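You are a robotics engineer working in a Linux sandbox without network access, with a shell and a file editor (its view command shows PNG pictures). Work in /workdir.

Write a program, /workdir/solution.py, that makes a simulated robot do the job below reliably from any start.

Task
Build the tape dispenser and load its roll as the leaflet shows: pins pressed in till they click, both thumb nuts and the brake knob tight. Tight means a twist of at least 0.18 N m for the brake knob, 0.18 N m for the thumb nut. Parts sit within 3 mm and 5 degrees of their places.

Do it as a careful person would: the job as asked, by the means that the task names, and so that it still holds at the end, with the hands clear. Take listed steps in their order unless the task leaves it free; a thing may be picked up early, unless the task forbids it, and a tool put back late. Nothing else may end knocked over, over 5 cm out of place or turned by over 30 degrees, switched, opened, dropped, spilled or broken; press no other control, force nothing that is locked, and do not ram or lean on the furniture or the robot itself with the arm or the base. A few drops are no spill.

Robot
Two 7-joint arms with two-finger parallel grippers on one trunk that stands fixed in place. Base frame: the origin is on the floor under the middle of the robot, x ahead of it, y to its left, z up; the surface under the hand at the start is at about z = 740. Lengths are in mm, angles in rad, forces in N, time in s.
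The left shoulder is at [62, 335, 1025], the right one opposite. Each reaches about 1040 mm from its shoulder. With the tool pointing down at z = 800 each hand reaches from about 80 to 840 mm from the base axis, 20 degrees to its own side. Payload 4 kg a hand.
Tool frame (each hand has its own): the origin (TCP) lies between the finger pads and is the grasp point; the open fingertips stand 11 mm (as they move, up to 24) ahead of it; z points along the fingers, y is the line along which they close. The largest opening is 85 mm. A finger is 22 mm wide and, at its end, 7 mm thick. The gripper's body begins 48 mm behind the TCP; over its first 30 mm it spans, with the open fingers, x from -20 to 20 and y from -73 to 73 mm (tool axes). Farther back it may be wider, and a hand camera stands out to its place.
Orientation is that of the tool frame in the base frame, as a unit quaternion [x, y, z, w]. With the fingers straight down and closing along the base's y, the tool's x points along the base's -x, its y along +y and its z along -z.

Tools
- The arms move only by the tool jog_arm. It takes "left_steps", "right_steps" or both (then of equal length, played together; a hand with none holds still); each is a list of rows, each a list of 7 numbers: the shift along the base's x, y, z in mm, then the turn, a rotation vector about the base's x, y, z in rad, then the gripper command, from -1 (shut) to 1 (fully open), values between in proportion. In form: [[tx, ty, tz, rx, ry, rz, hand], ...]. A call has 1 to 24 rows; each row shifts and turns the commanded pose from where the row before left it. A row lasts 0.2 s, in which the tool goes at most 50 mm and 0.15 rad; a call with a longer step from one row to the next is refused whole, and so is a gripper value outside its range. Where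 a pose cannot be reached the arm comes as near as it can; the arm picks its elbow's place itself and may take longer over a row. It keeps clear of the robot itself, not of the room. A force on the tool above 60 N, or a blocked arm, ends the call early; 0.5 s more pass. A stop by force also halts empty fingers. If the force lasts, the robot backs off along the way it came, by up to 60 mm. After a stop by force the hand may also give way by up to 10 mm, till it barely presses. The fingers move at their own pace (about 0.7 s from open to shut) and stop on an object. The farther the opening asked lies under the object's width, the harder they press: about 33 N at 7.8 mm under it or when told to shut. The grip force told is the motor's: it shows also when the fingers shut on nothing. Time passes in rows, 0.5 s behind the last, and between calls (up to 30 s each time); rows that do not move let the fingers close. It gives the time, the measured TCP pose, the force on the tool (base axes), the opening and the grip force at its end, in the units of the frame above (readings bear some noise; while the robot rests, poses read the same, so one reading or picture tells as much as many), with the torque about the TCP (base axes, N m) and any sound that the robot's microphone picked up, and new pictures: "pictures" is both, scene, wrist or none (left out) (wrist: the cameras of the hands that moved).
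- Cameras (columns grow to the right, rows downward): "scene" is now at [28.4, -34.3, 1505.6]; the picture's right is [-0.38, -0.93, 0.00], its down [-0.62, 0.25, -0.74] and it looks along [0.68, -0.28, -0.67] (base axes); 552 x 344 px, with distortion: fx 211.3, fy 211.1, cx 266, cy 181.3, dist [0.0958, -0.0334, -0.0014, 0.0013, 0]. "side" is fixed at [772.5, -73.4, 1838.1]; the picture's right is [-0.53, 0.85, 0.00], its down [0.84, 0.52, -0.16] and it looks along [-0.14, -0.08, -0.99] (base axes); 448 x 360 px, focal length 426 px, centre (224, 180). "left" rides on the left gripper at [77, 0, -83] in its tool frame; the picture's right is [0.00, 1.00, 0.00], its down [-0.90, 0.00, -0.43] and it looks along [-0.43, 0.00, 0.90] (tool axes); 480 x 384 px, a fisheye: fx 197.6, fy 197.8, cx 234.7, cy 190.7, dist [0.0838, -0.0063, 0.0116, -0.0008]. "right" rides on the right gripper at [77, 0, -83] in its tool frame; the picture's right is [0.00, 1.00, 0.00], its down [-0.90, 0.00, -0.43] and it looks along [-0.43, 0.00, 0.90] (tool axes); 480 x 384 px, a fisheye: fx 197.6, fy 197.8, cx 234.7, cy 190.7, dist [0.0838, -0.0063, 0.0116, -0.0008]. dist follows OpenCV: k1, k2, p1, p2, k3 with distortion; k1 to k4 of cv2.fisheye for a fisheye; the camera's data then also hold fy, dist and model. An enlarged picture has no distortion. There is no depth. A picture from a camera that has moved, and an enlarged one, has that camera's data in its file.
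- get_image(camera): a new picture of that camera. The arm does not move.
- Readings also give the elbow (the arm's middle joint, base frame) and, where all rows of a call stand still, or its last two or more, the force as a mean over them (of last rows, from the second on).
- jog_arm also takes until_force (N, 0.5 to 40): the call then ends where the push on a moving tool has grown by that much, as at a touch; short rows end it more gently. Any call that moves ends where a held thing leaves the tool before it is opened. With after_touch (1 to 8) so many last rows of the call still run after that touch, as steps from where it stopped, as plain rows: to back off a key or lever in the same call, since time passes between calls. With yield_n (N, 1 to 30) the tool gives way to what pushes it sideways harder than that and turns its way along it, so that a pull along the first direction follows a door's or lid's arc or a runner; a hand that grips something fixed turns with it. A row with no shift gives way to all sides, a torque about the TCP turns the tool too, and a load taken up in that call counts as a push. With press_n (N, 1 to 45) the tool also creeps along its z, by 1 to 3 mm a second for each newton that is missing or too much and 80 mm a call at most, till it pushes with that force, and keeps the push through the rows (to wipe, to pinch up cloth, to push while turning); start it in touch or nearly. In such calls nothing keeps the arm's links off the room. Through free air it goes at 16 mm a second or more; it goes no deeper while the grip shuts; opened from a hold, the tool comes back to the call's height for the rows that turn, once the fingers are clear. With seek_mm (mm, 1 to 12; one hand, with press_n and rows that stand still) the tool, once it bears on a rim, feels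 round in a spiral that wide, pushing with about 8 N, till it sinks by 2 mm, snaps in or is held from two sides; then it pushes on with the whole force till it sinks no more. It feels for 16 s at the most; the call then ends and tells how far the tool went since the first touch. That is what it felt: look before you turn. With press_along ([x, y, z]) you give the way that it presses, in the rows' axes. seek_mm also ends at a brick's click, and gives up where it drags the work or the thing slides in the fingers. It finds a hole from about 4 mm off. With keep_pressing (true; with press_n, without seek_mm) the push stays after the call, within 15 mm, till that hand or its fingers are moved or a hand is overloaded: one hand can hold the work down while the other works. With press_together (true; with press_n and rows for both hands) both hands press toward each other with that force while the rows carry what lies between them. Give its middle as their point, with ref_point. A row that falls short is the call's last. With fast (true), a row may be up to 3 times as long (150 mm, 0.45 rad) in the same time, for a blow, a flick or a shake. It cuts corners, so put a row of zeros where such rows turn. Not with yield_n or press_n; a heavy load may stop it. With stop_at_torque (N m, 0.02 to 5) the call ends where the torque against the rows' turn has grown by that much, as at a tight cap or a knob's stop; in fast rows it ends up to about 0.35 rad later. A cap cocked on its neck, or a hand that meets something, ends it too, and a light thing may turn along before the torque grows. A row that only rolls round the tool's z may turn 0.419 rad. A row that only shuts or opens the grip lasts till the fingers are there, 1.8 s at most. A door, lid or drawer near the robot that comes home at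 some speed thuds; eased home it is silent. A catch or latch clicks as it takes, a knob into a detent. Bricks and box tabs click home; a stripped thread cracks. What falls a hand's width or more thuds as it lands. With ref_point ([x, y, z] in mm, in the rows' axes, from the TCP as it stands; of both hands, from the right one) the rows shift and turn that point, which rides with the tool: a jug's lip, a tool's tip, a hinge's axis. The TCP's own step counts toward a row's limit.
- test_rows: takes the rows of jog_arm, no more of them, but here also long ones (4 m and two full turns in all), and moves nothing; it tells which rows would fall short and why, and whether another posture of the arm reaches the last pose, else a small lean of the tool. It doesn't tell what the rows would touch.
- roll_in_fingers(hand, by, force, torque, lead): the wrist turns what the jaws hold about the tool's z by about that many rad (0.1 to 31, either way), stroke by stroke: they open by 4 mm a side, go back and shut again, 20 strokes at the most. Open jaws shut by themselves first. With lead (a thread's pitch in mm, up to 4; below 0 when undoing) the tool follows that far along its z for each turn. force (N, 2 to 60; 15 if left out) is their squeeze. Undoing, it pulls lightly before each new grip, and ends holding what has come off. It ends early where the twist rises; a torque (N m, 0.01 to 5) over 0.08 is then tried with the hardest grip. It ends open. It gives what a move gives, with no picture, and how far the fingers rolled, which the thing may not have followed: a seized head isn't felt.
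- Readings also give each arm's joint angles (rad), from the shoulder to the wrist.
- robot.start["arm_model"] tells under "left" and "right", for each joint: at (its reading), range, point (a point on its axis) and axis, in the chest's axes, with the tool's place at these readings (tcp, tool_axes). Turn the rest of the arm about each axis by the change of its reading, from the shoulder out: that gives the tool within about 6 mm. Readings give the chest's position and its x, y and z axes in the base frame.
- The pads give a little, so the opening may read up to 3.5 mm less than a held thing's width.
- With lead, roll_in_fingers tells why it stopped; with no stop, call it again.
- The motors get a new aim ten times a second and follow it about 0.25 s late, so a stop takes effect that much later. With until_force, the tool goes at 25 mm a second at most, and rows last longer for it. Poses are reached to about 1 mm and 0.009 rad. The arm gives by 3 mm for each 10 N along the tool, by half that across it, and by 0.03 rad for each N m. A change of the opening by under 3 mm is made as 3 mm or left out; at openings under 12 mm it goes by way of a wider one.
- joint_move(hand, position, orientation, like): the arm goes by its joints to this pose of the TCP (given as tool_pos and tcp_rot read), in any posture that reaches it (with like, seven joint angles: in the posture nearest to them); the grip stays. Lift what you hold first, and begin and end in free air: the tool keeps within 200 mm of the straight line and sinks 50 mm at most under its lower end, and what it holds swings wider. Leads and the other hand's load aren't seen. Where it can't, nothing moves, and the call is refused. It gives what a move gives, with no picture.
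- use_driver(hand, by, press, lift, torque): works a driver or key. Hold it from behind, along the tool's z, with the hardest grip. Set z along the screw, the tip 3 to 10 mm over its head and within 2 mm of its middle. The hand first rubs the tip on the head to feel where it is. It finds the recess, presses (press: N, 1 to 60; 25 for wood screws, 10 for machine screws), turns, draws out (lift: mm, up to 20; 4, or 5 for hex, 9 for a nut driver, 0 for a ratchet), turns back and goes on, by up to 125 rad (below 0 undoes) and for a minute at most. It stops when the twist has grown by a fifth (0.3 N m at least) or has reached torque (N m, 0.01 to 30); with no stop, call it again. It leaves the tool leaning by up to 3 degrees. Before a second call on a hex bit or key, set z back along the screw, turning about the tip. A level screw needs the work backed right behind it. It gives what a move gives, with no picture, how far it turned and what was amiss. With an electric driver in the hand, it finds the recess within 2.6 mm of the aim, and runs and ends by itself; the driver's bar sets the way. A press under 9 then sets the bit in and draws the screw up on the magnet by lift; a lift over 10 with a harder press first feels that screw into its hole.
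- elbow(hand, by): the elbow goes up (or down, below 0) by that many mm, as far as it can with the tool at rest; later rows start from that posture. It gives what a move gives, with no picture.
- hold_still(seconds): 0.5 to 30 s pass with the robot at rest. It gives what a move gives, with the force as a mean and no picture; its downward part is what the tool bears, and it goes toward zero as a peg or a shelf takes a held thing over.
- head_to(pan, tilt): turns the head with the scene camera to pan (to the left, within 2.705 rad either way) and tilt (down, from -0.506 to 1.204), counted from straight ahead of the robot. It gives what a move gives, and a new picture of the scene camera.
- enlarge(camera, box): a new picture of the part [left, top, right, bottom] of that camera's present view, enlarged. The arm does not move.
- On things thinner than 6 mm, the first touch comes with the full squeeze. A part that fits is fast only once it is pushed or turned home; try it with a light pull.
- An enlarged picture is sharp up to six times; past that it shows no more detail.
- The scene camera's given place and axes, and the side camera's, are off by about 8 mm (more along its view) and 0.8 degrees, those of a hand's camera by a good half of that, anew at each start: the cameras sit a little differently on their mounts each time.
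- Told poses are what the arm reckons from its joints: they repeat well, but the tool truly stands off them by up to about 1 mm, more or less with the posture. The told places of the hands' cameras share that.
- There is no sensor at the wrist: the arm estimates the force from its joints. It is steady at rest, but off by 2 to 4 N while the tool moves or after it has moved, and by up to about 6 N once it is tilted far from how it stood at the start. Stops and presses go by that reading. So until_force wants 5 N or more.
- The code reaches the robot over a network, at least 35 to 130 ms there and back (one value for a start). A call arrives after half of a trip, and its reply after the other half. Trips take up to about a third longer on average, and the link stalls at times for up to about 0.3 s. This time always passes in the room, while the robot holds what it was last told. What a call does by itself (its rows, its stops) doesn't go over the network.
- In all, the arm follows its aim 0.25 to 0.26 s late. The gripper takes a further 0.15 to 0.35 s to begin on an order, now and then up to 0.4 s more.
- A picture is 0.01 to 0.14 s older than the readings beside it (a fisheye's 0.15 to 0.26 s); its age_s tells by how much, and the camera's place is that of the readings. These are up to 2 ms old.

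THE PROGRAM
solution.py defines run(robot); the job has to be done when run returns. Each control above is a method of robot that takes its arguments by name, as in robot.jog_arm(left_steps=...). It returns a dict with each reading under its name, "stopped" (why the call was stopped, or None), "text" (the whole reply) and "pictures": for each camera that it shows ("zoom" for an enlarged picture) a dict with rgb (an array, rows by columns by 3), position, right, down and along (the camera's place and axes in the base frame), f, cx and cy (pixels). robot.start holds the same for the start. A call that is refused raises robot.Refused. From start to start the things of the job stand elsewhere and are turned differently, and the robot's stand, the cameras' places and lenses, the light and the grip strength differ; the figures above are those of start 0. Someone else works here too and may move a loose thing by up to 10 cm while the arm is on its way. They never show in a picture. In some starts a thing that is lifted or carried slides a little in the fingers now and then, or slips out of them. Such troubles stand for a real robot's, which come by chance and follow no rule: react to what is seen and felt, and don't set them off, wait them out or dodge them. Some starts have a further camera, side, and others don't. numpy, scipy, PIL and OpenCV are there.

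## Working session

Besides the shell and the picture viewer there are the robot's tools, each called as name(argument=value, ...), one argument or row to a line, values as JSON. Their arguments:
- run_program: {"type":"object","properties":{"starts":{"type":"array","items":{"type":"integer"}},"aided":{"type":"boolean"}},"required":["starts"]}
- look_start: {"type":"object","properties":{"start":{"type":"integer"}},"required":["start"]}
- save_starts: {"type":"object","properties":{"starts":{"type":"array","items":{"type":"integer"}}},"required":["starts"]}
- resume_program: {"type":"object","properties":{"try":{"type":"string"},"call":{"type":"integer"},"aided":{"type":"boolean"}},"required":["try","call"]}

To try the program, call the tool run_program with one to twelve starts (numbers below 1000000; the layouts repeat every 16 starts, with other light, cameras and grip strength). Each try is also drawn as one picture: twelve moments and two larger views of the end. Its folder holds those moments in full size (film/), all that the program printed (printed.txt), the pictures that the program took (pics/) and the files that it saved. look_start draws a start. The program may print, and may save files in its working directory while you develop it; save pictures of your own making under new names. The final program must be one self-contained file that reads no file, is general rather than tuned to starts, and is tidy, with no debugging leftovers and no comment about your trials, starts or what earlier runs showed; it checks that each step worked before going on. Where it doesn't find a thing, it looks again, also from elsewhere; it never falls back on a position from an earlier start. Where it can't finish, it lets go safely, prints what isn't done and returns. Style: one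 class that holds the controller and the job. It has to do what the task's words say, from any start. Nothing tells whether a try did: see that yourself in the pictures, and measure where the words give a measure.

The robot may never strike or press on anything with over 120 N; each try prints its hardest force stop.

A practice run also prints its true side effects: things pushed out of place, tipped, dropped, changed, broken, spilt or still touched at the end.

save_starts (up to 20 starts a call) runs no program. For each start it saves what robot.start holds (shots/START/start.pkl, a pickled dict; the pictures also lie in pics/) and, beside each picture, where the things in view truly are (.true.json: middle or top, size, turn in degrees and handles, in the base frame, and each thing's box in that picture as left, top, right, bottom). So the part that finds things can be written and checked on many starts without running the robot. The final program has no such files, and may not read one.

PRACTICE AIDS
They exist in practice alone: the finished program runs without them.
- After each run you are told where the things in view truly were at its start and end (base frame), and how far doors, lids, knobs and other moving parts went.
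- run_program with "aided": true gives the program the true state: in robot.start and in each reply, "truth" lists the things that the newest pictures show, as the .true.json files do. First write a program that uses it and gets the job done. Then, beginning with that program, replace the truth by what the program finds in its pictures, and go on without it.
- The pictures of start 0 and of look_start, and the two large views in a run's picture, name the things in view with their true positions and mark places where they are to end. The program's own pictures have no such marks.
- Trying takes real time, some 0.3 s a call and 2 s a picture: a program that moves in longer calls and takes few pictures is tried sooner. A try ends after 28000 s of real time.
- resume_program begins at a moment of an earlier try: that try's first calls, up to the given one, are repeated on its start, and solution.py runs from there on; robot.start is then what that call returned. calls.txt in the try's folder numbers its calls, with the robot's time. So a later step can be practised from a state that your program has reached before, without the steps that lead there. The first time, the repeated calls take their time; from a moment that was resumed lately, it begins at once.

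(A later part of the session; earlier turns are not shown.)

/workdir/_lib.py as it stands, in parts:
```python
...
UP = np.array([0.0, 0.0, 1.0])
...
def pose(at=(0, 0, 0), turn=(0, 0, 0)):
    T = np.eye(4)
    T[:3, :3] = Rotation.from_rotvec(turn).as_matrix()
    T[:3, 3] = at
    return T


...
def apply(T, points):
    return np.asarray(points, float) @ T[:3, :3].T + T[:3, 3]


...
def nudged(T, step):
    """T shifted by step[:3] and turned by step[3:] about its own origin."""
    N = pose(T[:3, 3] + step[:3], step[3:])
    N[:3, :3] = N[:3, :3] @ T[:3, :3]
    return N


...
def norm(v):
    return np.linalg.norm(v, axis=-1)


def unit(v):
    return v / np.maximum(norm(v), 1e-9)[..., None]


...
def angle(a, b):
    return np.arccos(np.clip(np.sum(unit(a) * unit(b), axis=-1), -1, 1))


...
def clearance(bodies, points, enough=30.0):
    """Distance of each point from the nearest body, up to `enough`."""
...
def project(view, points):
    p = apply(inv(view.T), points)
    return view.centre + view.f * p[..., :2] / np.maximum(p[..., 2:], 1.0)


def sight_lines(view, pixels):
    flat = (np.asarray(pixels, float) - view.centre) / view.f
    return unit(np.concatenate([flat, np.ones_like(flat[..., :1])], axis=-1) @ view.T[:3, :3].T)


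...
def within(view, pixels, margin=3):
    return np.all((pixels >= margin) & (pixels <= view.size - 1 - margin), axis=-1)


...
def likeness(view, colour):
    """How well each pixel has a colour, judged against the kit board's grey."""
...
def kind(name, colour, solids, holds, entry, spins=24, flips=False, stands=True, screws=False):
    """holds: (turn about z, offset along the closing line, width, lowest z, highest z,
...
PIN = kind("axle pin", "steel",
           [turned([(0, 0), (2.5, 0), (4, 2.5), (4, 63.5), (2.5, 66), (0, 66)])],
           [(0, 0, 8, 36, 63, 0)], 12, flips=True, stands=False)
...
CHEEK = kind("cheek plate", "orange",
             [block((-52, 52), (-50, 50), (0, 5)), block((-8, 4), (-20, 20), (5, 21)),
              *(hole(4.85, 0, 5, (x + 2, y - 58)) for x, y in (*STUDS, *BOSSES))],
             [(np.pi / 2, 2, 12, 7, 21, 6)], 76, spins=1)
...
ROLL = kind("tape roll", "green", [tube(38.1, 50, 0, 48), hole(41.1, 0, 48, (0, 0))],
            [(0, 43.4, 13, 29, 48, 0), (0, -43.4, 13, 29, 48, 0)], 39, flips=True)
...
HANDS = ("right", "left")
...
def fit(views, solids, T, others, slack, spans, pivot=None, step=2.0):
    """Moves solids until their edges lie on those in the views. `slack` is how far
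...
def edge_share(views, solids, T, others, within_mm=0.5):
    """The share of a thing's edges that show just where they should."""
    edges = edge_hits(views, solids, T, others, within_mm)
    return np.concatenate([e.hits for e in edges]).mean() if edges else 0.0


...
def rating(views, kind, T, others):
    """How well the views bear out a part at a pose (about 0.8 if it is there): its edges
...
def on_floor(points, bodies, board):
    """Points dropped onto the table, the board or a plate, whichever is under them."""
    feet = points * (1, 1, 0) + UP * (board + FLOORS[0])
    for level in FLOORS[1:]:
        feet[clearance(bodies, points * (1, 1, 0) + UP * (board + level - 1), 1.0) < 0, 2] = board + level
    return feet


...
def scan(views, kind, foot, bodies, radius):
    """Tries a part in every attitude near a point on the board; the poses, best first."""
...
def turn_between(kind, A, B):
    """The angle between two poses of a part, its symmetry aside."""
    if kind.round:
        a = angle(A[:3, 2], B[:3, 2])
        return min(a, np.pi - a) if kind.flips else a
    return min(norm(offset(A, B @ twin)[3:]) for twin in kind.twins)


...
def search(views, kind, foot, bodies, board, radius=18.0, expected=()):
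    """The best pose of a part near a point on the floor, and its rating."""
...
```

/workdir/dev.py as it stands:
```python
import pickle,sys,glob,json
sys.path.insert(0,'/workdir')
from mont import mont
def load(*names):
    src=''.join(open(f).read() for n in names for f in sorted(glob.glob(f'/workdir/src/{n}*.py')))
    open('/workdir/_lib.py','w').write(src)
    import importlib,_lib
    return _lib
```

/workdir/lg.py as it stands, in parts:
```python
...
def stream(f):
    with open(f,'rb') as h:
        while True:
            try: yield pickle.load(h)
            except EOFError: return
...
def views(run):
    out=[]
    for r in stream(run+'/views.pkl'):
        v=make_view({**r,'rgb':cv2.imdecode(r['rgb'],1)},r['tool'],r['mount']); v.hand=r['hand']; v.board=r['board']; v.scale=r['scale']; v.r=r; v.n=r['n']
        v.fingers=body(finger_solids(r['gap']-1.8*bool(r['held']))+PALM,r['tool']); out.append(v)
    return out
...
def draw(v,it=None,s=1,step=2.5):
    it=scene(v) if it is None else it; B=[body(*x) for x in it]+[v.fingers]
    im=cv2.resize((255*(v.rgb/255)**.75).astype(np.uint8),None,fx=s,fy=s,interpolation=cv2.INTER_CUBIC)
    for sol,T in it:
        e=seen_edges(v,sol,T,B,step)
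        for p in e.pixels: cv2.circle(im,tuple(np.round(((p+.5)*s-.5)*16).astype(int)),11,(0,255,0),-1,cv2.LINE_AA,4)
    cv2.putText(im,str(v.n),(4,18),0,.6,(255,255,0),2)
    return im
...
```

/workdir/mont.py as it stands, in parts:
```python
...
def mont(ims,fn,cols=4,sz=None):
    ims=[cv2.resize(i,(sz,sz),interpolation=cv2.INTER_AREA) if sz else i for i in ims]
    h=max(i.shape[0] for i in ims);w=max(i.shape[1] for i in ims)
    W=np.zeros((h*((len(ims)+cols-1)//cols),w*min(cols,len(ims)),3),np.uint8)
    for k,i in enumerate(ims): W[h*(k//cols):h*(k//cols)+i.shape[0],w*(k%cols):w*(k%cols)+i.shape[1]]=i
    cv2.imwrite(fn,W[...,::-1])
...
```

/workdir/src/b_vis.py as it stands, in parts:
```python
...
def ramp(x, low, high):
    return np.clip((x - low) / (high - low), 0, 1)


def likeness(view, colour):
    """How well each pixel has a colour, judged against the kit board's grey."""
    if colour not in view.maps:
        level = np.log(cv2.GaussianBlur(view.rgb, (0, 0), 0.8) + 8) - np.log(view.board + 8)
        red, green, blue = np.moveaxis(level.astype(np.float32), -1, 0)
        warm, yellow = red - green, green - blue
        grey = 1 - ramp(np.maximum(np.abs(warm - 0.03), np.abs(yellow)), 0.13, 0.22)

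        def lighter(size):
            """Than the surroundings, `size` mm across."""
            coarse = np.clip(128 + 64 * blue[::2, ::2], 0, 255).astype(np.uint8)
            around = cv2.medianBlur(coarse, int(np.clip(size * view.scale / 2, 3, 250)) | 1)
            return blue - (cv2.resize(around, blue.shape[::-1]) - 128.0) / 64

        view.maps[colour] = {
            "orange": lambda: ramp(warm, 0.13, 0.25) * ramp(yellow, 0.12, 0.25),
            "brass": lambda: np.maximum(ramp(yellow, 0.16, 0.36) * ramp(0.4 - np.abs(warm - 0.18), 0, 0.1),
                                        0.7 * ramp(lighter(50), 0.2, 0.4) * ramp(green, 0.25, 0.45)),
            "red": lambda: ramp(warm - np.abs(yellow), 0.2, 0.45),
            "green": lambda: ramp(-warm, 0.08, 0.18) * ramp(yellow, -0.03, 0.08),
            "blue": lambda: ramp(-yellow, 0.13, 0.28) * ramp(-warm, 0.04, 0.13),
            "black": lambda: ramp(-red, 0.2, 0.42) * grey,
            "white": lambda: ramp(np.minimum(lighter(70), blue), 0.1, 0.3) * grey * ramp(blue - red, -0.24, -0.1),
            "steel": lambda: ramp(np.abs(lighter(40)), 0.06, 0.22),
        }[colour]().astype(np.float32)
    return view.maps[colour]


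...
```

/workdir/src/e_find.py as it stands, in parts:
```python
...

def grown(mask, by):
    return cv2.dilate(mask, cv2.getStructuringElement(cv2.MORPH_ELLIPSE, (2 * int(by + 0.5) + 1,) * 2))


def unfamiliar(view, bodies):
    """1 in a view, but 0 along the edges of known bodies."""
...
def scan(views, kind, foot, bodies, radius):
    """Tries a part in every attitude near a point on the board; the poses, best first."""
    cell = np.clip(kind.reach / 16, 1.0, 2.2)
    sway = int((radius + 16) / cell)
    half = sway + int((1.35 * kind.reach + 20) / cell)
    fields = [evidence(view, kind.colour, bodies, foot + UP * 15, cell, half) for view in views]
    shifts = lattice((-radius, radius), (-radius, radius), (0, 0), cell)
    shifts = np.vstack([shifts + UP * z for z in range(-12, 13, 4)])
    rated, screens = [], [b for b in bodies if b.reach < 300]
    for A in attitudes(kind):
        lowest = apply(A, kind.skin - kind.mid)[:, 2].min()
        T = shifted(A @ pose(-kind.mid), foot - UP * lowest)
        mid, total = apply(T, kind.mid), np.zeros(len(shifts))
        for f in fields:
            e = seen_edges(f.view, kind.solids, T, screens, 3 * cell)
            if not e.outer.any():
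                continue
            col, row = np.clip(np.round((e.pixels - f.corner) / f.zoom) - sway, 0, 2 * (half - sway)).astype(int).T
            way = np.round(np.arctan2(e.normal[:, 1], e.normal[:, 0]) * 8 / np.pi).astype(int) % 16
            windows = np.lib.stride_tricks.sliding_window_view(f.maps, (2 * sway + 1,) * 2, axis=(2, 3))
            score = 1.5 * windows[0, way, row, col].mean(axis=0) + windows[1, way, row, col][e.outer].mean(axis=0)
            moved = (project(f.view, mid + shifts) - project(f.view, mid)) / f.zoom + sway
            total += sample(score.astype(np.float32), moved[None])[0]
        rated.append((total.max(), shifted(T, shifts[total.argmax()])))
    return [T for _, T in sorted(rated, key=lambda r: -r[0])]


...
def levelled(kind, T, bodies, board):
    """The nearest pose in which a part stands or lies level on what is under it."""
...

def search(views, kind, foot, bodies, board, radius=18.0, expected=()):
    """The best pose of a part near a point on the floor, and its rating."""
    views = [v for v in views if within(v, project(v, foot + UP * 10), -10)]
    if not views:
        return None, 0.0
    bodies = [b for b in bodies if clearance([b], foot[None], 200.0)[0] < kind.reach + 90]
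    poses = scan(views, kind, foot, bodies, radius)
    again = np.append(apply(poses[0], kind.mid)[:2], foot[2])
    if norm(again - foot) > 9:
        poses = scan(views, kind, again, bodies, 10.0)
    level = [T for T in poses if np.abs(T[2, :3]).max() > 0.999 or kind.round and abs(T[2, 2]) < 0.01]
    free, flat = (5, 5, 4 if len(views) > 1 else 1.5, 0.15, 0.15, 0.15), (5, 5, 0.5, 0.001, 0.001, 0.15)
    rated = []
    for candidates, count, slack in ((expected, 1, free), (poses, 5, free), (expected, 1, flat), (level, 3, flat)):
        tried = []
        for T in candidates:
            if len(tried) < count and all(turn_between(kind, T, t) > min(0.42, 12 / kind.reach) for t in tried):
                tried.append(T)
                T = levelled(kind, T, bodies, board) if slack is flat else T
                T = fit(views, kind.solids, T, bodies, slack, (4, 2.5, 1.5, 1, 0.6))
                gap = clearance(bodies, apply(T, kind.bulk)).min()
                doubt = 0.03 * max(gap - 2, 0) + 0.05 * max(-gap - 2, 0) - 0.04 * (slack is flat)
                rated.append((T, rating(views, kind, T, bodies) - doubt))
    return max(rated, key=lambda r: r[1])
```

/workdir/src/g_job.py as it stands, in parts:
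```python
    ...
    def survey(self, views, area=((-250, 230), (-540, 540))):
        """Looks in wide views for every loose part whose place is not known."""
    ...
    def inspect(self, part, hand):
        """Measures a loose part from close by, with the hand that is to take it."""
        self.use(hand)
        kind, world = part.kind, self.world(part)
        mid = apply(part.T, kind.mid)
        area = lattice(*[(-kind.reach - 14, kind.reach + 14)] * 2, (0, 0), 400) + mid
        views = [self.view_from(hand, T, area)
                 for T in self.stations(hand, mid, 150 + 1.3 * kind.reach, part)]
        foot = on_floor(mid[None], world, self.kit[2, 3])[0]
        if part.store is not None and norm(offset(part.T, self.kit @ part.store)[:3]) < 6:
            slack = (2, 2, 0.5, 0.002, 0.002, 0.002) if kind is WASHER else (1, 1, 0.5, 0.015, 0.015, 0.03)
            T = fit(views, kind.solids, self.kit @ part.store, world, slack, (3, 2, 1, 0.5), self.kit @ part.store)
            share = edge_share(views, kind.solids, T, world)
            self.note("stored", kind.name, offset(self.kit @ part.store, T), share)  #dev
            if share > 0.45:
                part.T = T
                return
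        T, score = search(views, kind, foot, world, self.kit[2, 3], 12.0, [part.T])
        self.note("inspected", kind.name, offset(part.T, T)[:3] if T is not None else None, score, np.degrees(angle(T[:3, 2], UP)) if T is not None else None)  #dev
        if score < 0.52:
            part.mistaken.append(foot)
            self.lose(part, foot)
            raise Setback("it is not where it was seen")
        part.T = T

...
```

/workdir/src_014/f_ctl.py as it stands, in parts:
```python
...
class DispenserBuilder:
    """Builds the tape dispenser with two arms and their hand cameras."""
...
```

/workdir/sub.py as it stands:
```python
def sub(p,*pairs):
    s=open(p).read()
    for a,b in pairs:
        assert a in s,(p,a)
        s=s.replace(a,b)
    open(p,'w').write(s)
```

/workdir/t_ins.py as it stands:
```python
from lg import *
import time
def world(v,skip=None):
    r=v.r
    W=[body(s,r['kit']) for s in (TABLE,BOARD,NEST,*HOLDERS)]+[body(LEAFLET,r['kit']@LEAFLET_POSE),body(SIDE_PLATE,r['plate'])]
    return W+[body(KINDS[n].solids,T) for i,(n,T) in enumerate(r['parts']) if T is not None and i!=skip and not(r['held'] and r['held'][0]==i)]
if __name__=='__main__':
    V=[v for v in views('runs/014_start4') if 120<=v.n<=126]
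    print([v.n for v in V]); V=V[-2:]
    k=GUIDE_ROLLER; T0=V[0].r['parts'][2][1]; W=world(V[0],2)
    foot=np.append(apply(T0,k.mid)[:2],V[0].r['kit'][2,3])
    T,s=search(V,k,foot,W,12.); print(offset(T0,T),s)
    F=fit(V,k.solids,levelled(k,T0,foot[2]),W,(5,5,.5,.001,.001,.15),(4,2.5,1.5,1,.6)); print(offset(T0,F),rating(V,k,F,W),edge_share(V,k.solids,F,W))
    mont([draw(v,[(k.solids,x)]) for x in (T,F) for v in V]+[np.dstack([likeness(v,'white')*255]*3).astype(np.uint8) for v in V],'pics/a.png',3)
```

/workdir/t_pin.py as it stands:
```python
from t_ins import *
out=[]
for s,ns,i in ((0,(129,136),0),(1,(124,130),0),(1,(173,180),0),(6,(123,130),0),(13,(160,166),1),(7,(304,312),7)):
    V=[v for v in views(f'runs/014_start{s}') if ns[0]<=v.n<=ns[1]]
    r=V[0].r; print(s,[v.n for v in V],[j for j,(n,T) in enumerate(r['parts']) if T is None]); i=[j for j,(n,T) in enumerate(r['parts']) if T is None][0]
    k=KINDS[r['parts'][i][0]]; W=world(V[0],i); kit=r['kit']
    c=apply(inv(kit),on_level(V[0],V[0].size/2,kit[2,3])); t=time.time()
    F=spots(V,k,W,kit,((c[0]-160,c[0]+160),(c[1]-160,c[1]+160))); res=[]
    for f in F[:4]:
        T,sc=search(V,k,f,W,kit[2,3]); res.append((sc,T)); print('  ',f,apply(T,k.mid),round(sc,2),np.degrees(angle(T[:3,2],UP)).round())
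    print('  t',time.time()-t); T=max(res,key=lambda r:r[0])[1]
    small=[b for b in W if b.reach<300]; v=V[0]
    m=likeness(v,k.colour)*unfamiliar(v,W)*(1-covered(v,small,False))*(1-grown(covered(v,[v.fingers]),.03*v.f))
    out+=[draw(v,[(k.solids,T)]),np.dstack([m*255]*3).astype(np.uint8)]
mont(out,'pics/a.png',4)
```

```bash
cd /workdir && cat > t_pin2.py <<'E'
from t_ins import *
out=[]
for s,true in ((1,(541,10,758)),(1,(471,-177,756)),(6,(600,63,762)),(13,(600,12,762))):
    A=views(f'runs/014_start{s}'); true=np.array(true,float)
    V=[v for v in A if v.n>(170 if true[0]==471 else 124 if s!=13 else 160) and (true[0]!=541 or v.n<150) and v.scale>1.7 and not v.r['held'] and within(v,project(v,true),70)]
    print(s,[(v.n,round(v.scale,1)) for v in V]); V=V[:2]
    if not V: continue
    r=V[0].r; i=1 if s==13 else 0; k=PIN; W=world(V[0],i); kit=r['kit']
    t=time.time(); T,sc=search(V,k,on_floor(true[None]+(3,3,0),W,kit[2,3])[0],W,kit[2,3],12.); print('  ',apply(T,k.mid),round(sc,2),np.degrees(angle(T[:3,2],UP)).round(),time.time()-t,edge_share(V,k.solids,T,W))
    out+=[draw(v,[(k.solids,T)]) for v in V]
mont(out,'pics/a.png',4)
E
OMP_NUM_THREADS=1 python t_pin2.py
cat > t_sur.py <<'E'
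from lg import *
load('a','b','c','d','e','f','g'); import importlib,_lib; importlib.reload(_lib)
from _lib import *
import time, lg
for n in ('body','finger_solids','PALM','make_view'): setattr(lg,n,getattr(_lib,n))
def truth(d):
    t={}
    for n,k,r in stream(d+'/log.pkl'):
        if r.get('time') and r['time']>80: break
        for x in r.get('truth') or []: t[x['name']]=x
    return t
def builder(d):
    start=next(stream(d+'/log.pkl'))[2]; start['pictures']={h:None for h in HANDS}
    b=DispenserBuilder(Bag(start=start)); sn=pickle.load(open(d+'/snap0.pkl','rb')); b.kit,b.plate,b.active=sn['kit'],sn['plate'],sn['active']; b.note=lambda *a:None
    return b,sn
if __name__=='__main__':
  for d in sys.argv[1:]:
    b,sn=builder(d); V=[v for v in views(d) if v.n<=sn['n']]
    V=[v for v in V if v.hand=='right'][-4:]+[v for v in V if v.hand=='left'][-4:]
    for p in b.parts:
        if p.store is not None: p.T=b.kit@p.store
    sc=[]; s0=_lib.search
    def sr(v,k,*a,**kw):
        r=s0(v,k,*a,**kw); sc.append((k.name.split()[-1][:4]+k.name[0],round(r[1],2))); return r
    _lib.search=sr; t=time.time(); b.survey(V); _lib.search=s0
    tr=truth(d); o=''
    for p in b.parts:
        if p.store is None:
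            if p.T is None: o+=f' {p.kind.name}:MISSING'; continue
            m=apply(p.T,p.kind.mid); c=[x for n,x in tr.items() if p.kind.name.split()[-1] in n and (p.kind.name.split()[-1]!='roller' or p.kind.name.split()[0] in n) and (p.kind is not ROLL or 'tape' in n) and (p.kind is not CHEEK or 'cheek' in n)]
            if not c: o+=f' {p.kind.name}:?'; continue
            x=min(c,key=lambda x:norm(x['centre']-m)); tl=np.degrees(angle(p.T[:3,2],UP))
            o+=f" {p.kind.name.split()[-1][:4]}:{norm(x['centre']-m):.0f}"+(f"({tl:.0f}/{x['tilt']})" if min(tl,180-tl)>4 or x['tilt']>4 else '')
    print(d[-10:],round(time.time()-t),o,'\n     ',' '.join(f'{a}{b}' for a,b in sc),flush=True)
E
(OMP_NUM_THREADS=1 python t_sur.py runs/014_start{0,1,4,6} > /tmp/a.txt 2>&1 & sleep 3; OMP_NUM_THREADS=1 python t_sur.py runs/014_start{7,11,12,13} >/tmp/b.txt 2>&1; wait; cat /tmp/a.txt /tmp/b.txt)
```

```text
1 [(146, np.float64(2.8)), (149, np.float64(3.1))]
   [538.71  10.57 756.03] 0.46 90.0 4.121436595916748 0.5765943613179669
1 [(172, np.float64(3.5)), (190, np.float64(3.6)), (193, np.float64(3.5))]
   [ 470.78 -176.43  755.52] 0.59 90.0 1.3663015365600586 0.7350344046481962
6 []
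13 []
014_start0 33  roll:1 roll:1 grip:1 plat:1 nut:1 nut:63 hub:1 roll:1 coll:1 knob:1 
      platc0.8 rollt0.87 hubr0.82 griph0.73 rollp0.82 knobb0.92 rollg0.7 nutt0.79 nutt0.79 collb0.91
014_start1 31  roll:5 roll:3 grip:2(90/90) plat:3 nut:1 nut:228 hub:2(13/12) roll:1 coll:1 knob:1 
      platc0.74 rollt0.85 hubr0.74 griph0.71 rollp0.67 knobb0.89 rollg0.63 nutt0.79 nutt0.73 collb0.91
014_start4 35  roll:1 roll:1 grip:1 plat:1 nut:1 nut:170 hub:1 roll:1(12/13) coll:1 knob:1 
      platc0.92 rollt0.75 hubr0.8 griph0.82 rollp0.82 knobb0.88 rollg0.7 nutt0.78 nutt0.71 collb0.9
014_start6 29  roll:3(90/90) roll:3 grip:3(15/14) plat:2 nut:2(11/0) nut:71 hub:2(14/14) roll:1(13/13) coll:2 knob:1 
      platc0.87 rollt0.82 hubr0.8 griph0.67 rollp0.78 knobb0.83 rollg0.66 nutt0.77 nutt0.7 collb0.89
014_start7 32  roll:1 roll:2 grip:2(15/15) plat:1 nut:2 nut:293(90/0) hub:1 roll:1 coll:1 knob:1 
      platc0.8 rollt0.81 hubr0.9 griph0.7 rollp0.84 knobb0.94 rollg0.67 nutt0.78 nutt0.81 collb0.75
14_start11 41  roll:1 roll:1 grip:1(12/12) plat:1(8/8) nut:305 nut:1 hub:1 roll:1 coll:1 knob:1 
      platc0.21 platc0.76 rollt0.84 hubr0.77 griph0.86 rollp0.77 knobb0.88 rollg0.65 nutt0.81 nutt0.72 collb0.89
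14_start12 38  roll:1 roll:2 grip:1(10/12) plat:0 nut:116(0/62) nut:1(90/62) hub:1 roll:1 coll:1(90/90) knob:2 
      platc0.9 rollt0.88 hubr0.86 griph0.69 rollp0.74 knobb0.91 rollg0.66 nutt0.67 nutt0.66 collb0.83
14_start13 30  roll:2 roll:2 grip:2(90/90) plat:2 nut:1 nut:102 hub:1(12/12) roll:1 coll:2 knob:1 
      platc0.92 rollt0.89 hubr0.75 griph0.91 rollp0.81 knobb0.9 rollg0.67 nutt0.82 nutt0.74 collb0.86
```

View /workdir/pics/a.png

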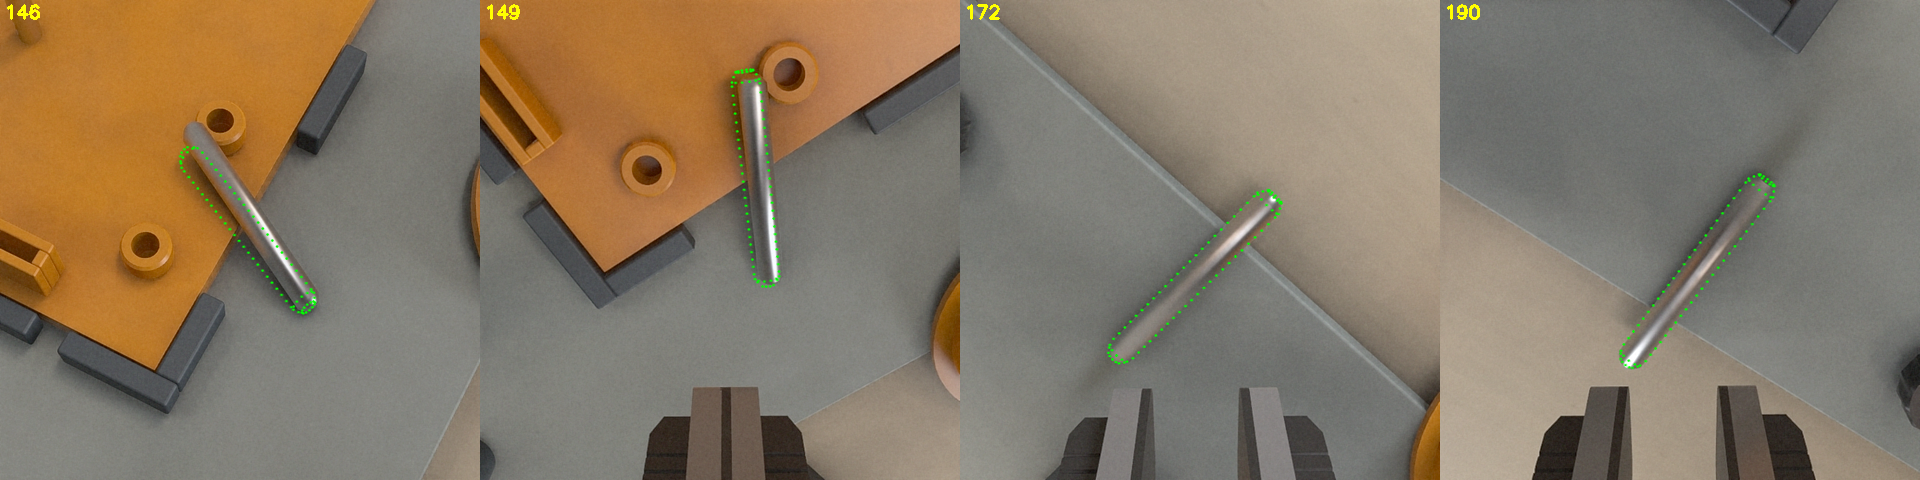

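```bash
cd /workdir && cat > t_pin3.py <<'E'
from t_ins import *
A=views(f'runs/014_start1'); V=[v for v in A if v.n in(146,149)]
r=V[0].r; k=PIN; W=world(V[0],0); kit=r['kit']; foot=np.array([541,12,kit[2,3]])
P=scan(V,k,foot,W,12.); out=[]
for T in P[:12]:
    F=fit(V,k.solids,T,W,(5,5,4,.15,.15,.15),(4,2.5,1.5,1,.6)); G=fit(V,k.solids,T,W,(5,5,4,.15,.15,.15),(2,1.5,1,.6))
    print(apply(T,k.mid),T[:3,2],round(rating(V,k,T,W),2),'|',apply(F,k.mid),F[:3,2],round(rating(V,k,F,W),2),'|',apply(G,k.mid),G[:3,2],round(rating(V,k,G,W),2),clearance(W,apply(G,k.bulk)).min().round(1))
print(r['parts'][0][1] is not None and (apply(r['parts'][0][1],k.mid),r['parts'][0][1][:3,2]))
mont([np.dstack([likeness(v,'steel')*255]*3).astype(np.uint8) for v in V]+[draw(v,[(k.solids,P[0])]) for v in V],'pics/a.png',4)
E
OMP_NUM_THREADS=1 python t_pin3.py
```

```text
[539.   12.  751.8] [ 0.9  -0.44  0.  ] 0.36 | [537.84  10.65 752.6 ] [ 0.88 -0.47  0.08] 0.5 | [539.27  12.15 751.13] [ 0.92 -0.4  -0.01] 0.47 -5.0
[539.   10.  751.8] [-0.88  0.48  0.  ] 0.5 | [537.92  10.53 752.55] [-0.88  0.47 -0.08] 0.48 | [538.    10.43 752.59] [-0.87  0.48 -0.08] 0.48 -5.7
[539.   12.  751.8] [-0.92  0.38  0.  ] 0.46 | [537.54  10.87 752.69] [-0.88  0.47 -0.1 ] 0.49 | [539.09  12.31 750.92] [-0.93  0.36  0.08] 0.51 -6.0
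[539.    12.   751.48] [ 0.91 -0.4   0.12] 0.4 | [537.62  11.   753.16] [ 0.89 -0.45  0.05] 0.5 | [538.94  12.25 752.2 ] [ 0.91 -0.41  0.06] 0.4 -5.3
[535.    6.  751.8] [-0.75  0.66  0.  ] 0.35 | [536.64   8.73 754.17] [-0.84  0.54 -0.08] 0.52 | [535.81   6.69 750.89] [-0.79  0.61 -0.02] 0.46 -5.6
[539.    12.   751.48] [-0.88  0.46  0.12] 0.4 | [539.72  11.93 750.79] [-0.91  0.4   0.08] 0.47 | [539.1   11.86 750.31] [-0.86  0.47  0.17] 0.44 -6.0
[539.   12.  751.8] [ 0.94 -0.34  0.  ] 0.38 | [538.31  10.68 752.84] [ 0.89 -0.45 -0.05] 0.52 | [538.4   10.87 752.42] [ 0.91 -0.42 -0.02] 0.47 -4.1
[535.    4.  751.8] [ 0.71 -0.71  0.  ] 0.31 | [536.89   6.96 752.83] [ 0.81 -0.59  0.03] 0.44 | [534.69   4.27 750.87] [ 0.71 -0.7  -0.01] 0.32 -5.3
[537.    12.   759.56] [ 0.86 -0.44  0.26] 0.41 | [536.86  10.91 760.12] [ 0.84 -0.45  0.29] 0.5 | [536.73  11.82 760.83] [ 0.86 -0.41  0.31] 0.52 -4.1
[537.    6.  751.8] [ 0.78 -0.62  0.  ] 0.41 | [537.58   8.89 755.9 ] [ 0.85 -0.52  0.11] 0.46 | [537.3    8.01 753.66] [ 0.83 -0.55  0.04] 0.51 -3.5
[537.    8.  751.8] [-0.82  0.57  0.  ] 0.42 | [537.21   9.19 756.24] [-0.85  0.52 -0.12] 0.46 | [537.59   8.91 756.2 ] [-0.85  0.52 -0.12] 0.46 -3.2
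[537.   10.  755.8] [ 0.85 -0.53  0.  ] 0.42 | [538.29   9.94 758.71] [ 0.86 -0.47  0.17] 0.49 | [537.53   9.22 755.86] [ 0.86 -0.51  0.08] 0.45 -3.0
(array([529.86,  27.66, 785.11]), array([-0.32,  0.61,  0.73]))
```

View /workdir/pics/a.png

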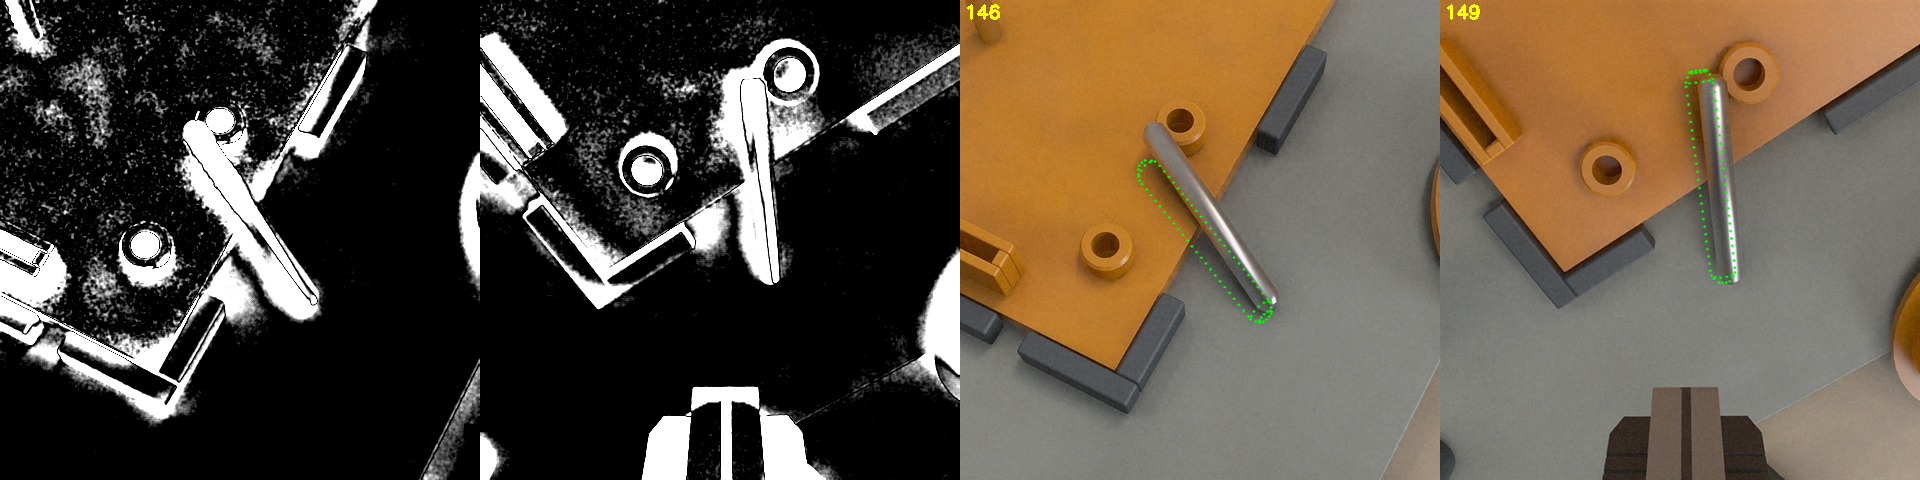

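```bash
cd /workdir && python - <<'E'
from sub import sub
sub('src/b_vis.py',
('''        view.maps[colour] = {''','''        def glossy():
            """Steel mirrors what is round it, so it shows as a band of sharp changes."""
            change = norm(np.concatenate(np.gradient(view.soft, axis=(0, 1)), axis=-1))
            band = grown(ramp(change, 0.012 + 0.08 / view.scale, 0.025 + 0.16 / view.scale), 1.8 * view.scale)
            return 1 - grown(1 - band, 1.8 * view.scale + 1.5)

        view.maps[colour] = {'''),
('"steel": lambda: ramp(np.abs(lighter(40)), 0.06, 0.22),','"steel": glossy,'),
('def likeness(view, colour):','''def grown(mask, by):
    return cv2.dilate(mask, cv2.getStructuringElement(cv2.MORPH_ELLIPSE, (2 * int(by + 0.5) + 1,) * 2))


def likeness(view, colour):'''))
sub('src/e_find.py',('''def grown(mask, by):
    return cv2.dilate(mask, cv2.getStructuringElement(cv2.MORPH_ELLIPSE, (2 * int(by + 0.5) + 1,) * 2))


''',''),
('''    rated, screens = [], [b for b in bodies if b.reach < 300]
''','''    rated, screens = [], [b for b in bodies if b.reach < 300]
    extent = int((radius + kind.reach) / 2) + 2
    cells = 2.0 * (np.moveaxis(np.indices((2 * extent + 1, 2 * extent + 1, extent + 8)), 0, -1) - (extent, extent, 7))
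    depth = np.maximum(-clearance(bodies, foot + cells, 0.0) - 1.5, 0)
    probes = kind.bulk[::max(len(kind.bulk) // 40, 1)]
'''),
('''        mid, total = apply(T, kind.mid), np.zeros(len(shifts))
''','''        index = np.round((shifts[:, None] + apply(T, probes) - foot - cells[0, 0, 0]) / 2).astype(int)
        sunk = depth[tuple(np.clip(index, 0, np.array(depth.shape) - 1).T)].max(axis=0)
        mid, total = apply(T, kind.mid), -0.08 * len(views) * sunk
'''))
E
OMP_NUM_THREADS=1 python t_pin3.py; cp pics/a.png pics/b.png; OMP_NUM_THREADS=1 python t_pin2.py; cp pics/a.png pics/c.png;  OMP_NUM_THREADS=1 python t_pin.py | head -30
```

```text
[539.   12.  755.8] [ 0.9  -0.44  0.  ] 0.35 | [538.83  10.41 754.69] [ 0.89 -0.45 -0.02] 0.51 | [539.39  11.97 755.11] [ 0.92 -0.4   0.01] 0.46 -2.9
[539.    12.   755.48] [ 0.91 -0.4   0.12] 0.41 | [537.38  11.09 752.96] [ 0.89 -0.45  0.06] 0.53 | [538.54  11.93 755.21] [ 0.92 -0.4   0.06] 0.45 -2.9
[539.   12.  755.8] [-0.92  0.38  0.  ] 0.43 | [538.64  10.58 754.95] [-0.91  0.42 -0.04] 0.5 | [539.44  11.4  755.02] [-0.92  0.4   0.01] 0.48 -3.0
[537.    6.  755.8] [-0.75  0.66  0.  ] 0.34 | [538.06   7.54 754.24] [-0.83  0.55 -0.03] 0.48 | [537.77   5.41 753.98] [-0.77  0.63 -0.01] 0.39 -2.9
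[539.   10.  755.8] [-0.88  0.48  0.  ] 0.44 | [538.82   9.74 756.17] [-0.88  0.48 -0.02] 0.5 | [539.13   9.86 757.04] [-0.88  0.47  0.01] 0.5 -2.8
[539.   12.  755.8] [ 0.94 -0.34  0.  ] 0.41 | [539.24  10.4  755.19] [ 0.91 -0.42 -0.  ] 0.5 | [539.32  11.14 755.34] [ 0.93 -0.37 -0.02] 0.49 -3.0
[539.    12.   755.48] [-0.88  0.46  0.12] 0.36 | [540.1   11.35 755.22] [-0.91  0.41  0.05] 0.46 | [538.17  12.61 757.15] [-0.87  0.47  0.13] 0.36 -2.8
[537.    6.  755.8] [ 0.78 -0.62  0.  ] 0.35 | [539.18   8.17 756.12] [ 0.85 -0.52  0.01] 0.52 | [537.27   5.97 754.3 ] [ 0.8 -0.6 -0. ] 0.4 -2.9
[537.    4.  755.8] [ 0.71 -0.71  0.  ] 0.31 | [537.55   5.9  754.83] [ 0.79 -0.61  0.03] 0.41 | [538.18   4.2  754.71] [ 0.74 -0.67  0.  ] 0.38 -3.0
[537.    8.  755.8] [-0.82  0.57  0.  ] 0.41 | [538.42   9.88 759.32] [-0.86  0.47 -0.19] 0.51 | [537.97   8.28 755.87] [-0.84  0.53 -0.09] 0.47 -3.0
[537.    12.   763.56] [ 0.86 -0.44  0.26] 0.39 | [536.84  10.93 760.24] [ 0.84 -0.45  0.29] 0.52 | [536.94  11.82 762.14] [ 0.84 -0.41  0.35] 0.49 -4.2
[537.   10.  755.8] [ 0.85 -0.53  0.  ] 0.41 | [538.29   9.94 758.71] [ 0.86 -0.47  0.17] 0.51 | [537.53   9.22 755.86] [ 0.86 -0.51  0.08] 0.48 -3.0
(array([529.86,  27.66, 785.11]), array([-0.32,  0.61,  0.73]))
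1 [(146, np.float64(2.8)), (149, np.float64(3.1))]
   [537.47  10.58 756.37] 0.49 90.0 5.031324148178101 0.5832446881918334
1 [(172, np.float64(3.5)), (190, np.float64(3.6)), (193, np.float64(3.5))]
   [ 470.65 -176.43  755.55] 0.7 90.0 2.6856744289398193 0.7351778068031766
6 []
13 []
0 [132, 135] [0]
   [ 620.39 -128.69  756.76] [ 616.45 -121.18  795.1 ] 0.4 29.0
   [ 652.4  -124.79  756.76] [ 634.37 -119.23  760.73] 0.33 90.0
   [ 620.24 -176.69  756.76] [ 618.57 -144.9   774.17] 0.4 73.0
  t 28.465977907180786
1 [127, 130] [0]
   [552.31   3.37 757.93] [534.65  12.19 766.28] 0.49 80.0
   [ 639.29 -165.16  751.93] [ 634.82 -153.97  755.74] 0.32 90.0
   [ 609.51 -128.98  757.93] [ 626.84 -101.1   753.91] 0.29 94.0
   [ 667.5  -129.33  751.93] [ 646.29 -152.69  783.64] 0.18 48.0
  t 40.96885347366333
1 [176, 179] [0]
   [ 463.15 -175.12  751.93] [ 471.85 -173.82  755.7 ] 0.62 90.0
   [ 575.27 -155.8   751.93] [ 586.74 -144.27  780.79] 0.23 60.0
  t 9.03561282157898
6 [126, 129] [0]
   [601.61  62.52 755.75] [600.53  64.42 760.12] 0.63 90.0
   [717.17 -45.95 755.75] [715.52 -56.34 788.17] 0.29 31.0
  t 14.004345178604126
13 [163, 166] [1]
   [594.68  15.14 756.72] [600.93  12.84 761.35] 0.63 90.0
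   [527.23 211.33 750.72] [532.43 231.29 756.76] 0.11 85.0
   [523.06 151.34 750.72] [512.03 176.49 754.85] 0.11 90.0
  t 17.454163074493408
7 [307, 310] [7]
   [664.98  21.76 751.46] [657.35  42.   769.44] 0.36 90.0
  t 12.918708324432373
```

View /workdir/pics/b.png

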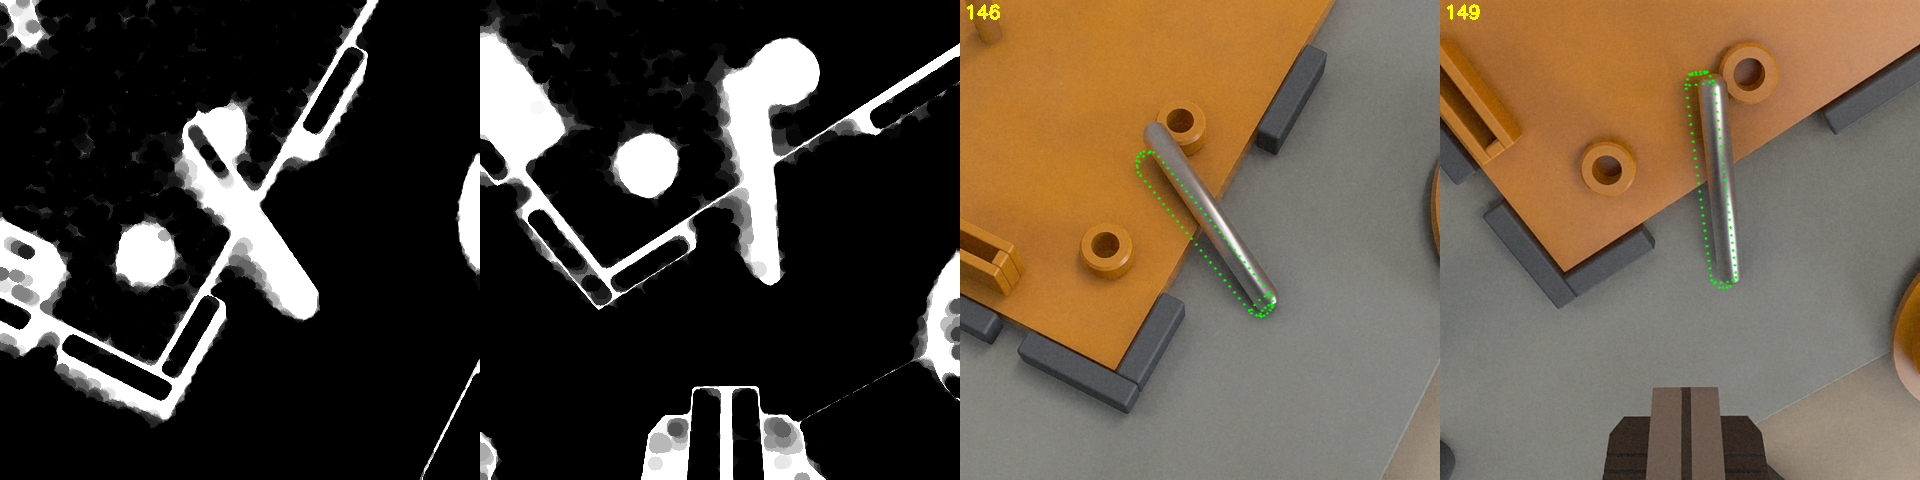

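```bash
cd /workdir && cat > t_pin4.py <<'E'
from t_ins import *
A=views(f'runs/014_start1'); V=[v for v in A if v.n in(146,149)]
r=V[0].r; k=PIN; W=world(V[0],0); kit=r['kit']; foot=np.array([541,12,kit[2,3]])
def tri(px):
    M=np.zeros((3,3)); b=np.zeros(3)
    for v,p in zip(V,px):
        d=sight_lines(v,p); P=np.eye(3)-np.outer(d,d); M+=P; b+=P@v.T[:3,3]
    return np.linalg.solve(M,b)
a,b=tri([(193,128),(273,78)]),tri([(311,303),(288,280)]); print(a,b,norm(a-b))
z=unit(b-a); T=pose((a+b)/2,unit(np.cross(UP,z))*angle(UP,z))@pose(-k.mid)
F=fit(V,k.solids,T,W,(5,5,4,.15,.15,.15),(1.5,1,.6))
print(apply(F,k.mid),F[:3,2],rating(V,k,F,W),edge_share(V,k.solids,F,W),clearance(W,apply(F,k.bulk)).min())
G=fit(V,k.solids,F,W,(5,5,4,.15,.15,.15),(4,2.5,1.5,1,.6)); print(apply(G,k.mid),G[:3,2],rating(V,k,G,W))
P=scan(V,k,foot,W,12.)
print([(i,apply(T,k.mid)) for i,T in enumerate(P) if turn_between(k,T,F)<.12])
mont([draw(v,[(k.solids,F)],2,5) for v in V],'pics/a.png',4)
E
OMP_NUM_THREADS=1 python t_pin4.py
```

```text
[566.07  -5.92 765.78] [509.4   24.2  756.05] 64.91326179643936
[538.17   9.24 761.48] [-0.88  0.45 -0.16] 0.6096515875902693 0.7441114550347074 -0.1767766952966369
[538.17   9.24 761.47] [-0.88  0.45 -0.16] 0.6081963205498351
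[(1, array([539.  ,  12.  , 755.48])), (10, array([537.  ,  12.  , 763.56])), (15, array([541.  ,  10.  , 759.48]))]
```

View /workdir/pics/a.png

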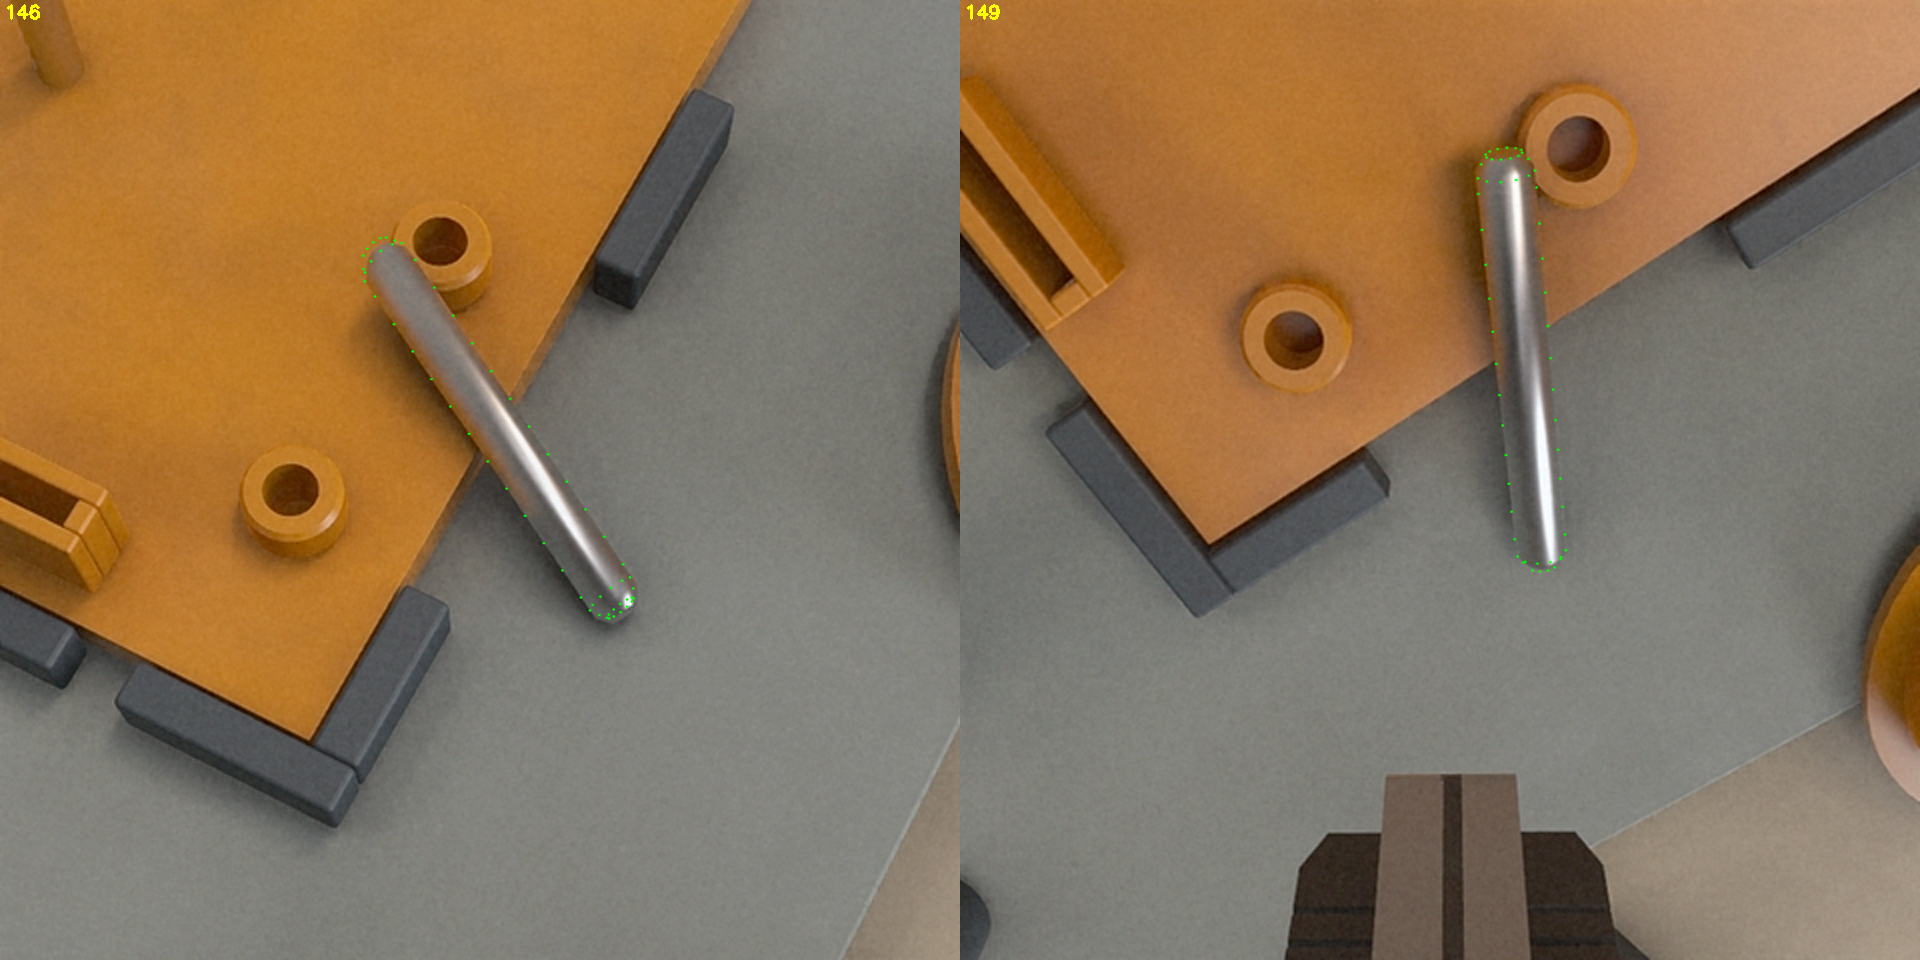

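```bash
cd /workdir && python - <<'E'
s=open('src/e_find.py').read()
a=s.index('def search(')
s=s[:a]+'''def search(views, kind, foot, bodies, board, expected=None):
    """The best pose of a part near a point on the floor, and its rating. Close views come
    with an expected pose; a doubtful fit in them is shaken, as glints and shadows may mislead it."""
    views = [v for v in views if within(v, project(v, foot + UP * 10), -10)]
    if not views:
        return None, 0.0
    bodies = [b for b in bodies if clearance([b], foot[None], 200.0)[0] < kind.reach + 90]

    def refined(T, flat):
        slack = (5, 5, 0.5, 0.001, 0.001, 0.15) if flat else (5, 5, 4 if len(views) > 1 else 1.5, 0.15, 0.15, 0.15)
        T = levelled(kind, T, bodies, board) if flat else T
        T = fit(views, kind.solids, T, bodies, slack, (4, 2.5, 1.5, 1, 0.6))
        gap = clearance(bodies, apply(T, kind.bulk)).min()
        return T, rating(views, kind, T, bodies) + 0.04 * flat - 0.03 * max(gap - 2, 0) - 0.06 * max(-gap - 1.5, 0)

    poses = scan(views, kind, foot, bodies, 18.0 if expected is None else 12.0)
    again = np.append(apply(poses[0], kind.mid)[:2], foot[2])
    if norm(again - foot) > 9:
        poses = scan(views, kind, again, bodies, 10.0)
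    level = [T for T in poses if np.abs(T[2, :3]).max() > 0.999 or kind.round and abs(T[2, 2]) < 0.01]
    rated = [] if expected is None else [refined(expected, False), refined(expected, True)]
    for candidates, count, flat in ((poses, 5, False), (level, 3, True)):
        tried = []
        for T in candidates:
            if len(tried) < count and all(turn_between(kind, T, t) > min(0.42, 12 / kind.reach) for t in tried):
                tried.append(T)
                rated.append(refined(T, flat))
    best = max(rated, key=lambda r: r[1])
    for shake in np.random.default_rng(0).normal(size=(60, 6)) * (2, 2, 3, 0.1, 0.1, 0.08):
        if expected is not None and 0.35 < best[1] < 0.66:
            T = nudged(best[0] @ pose(kind.mid), shake) @ pose(-kind.mid)
            best = max(best, refined(T, False), key=lambda r: r[1])
    return best

'''
open('src/e_find.py','w').write(s)
from sub import sub
sub('src/g_job.py',('self.kit[2, 3], 12.0, [part.T])','self.kit[2, 3], part.T)'))
sub('t_pin2.py',('kit[2,3],12.)','kit[2,3],r["parts"][i][1])'))
E
OMP_NUM_THREADS=1 python t_pin2.py
```

```text
1 [(146, np.float64(2.8)), (149, np.float64(3.1))]
   [537.85   9.52 761.9 ] 0.62 78.0 12.339545965194702 0.7457550357318731
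1 [(172, np.float64(3.5)), (190, np.float64(3.6)), (193, np.float64(3.5))]
   [ 470.65 -176.43  755.55] 0.7 90.0 2.679447650909424 0.7351778068031766
6 []
13 []
```

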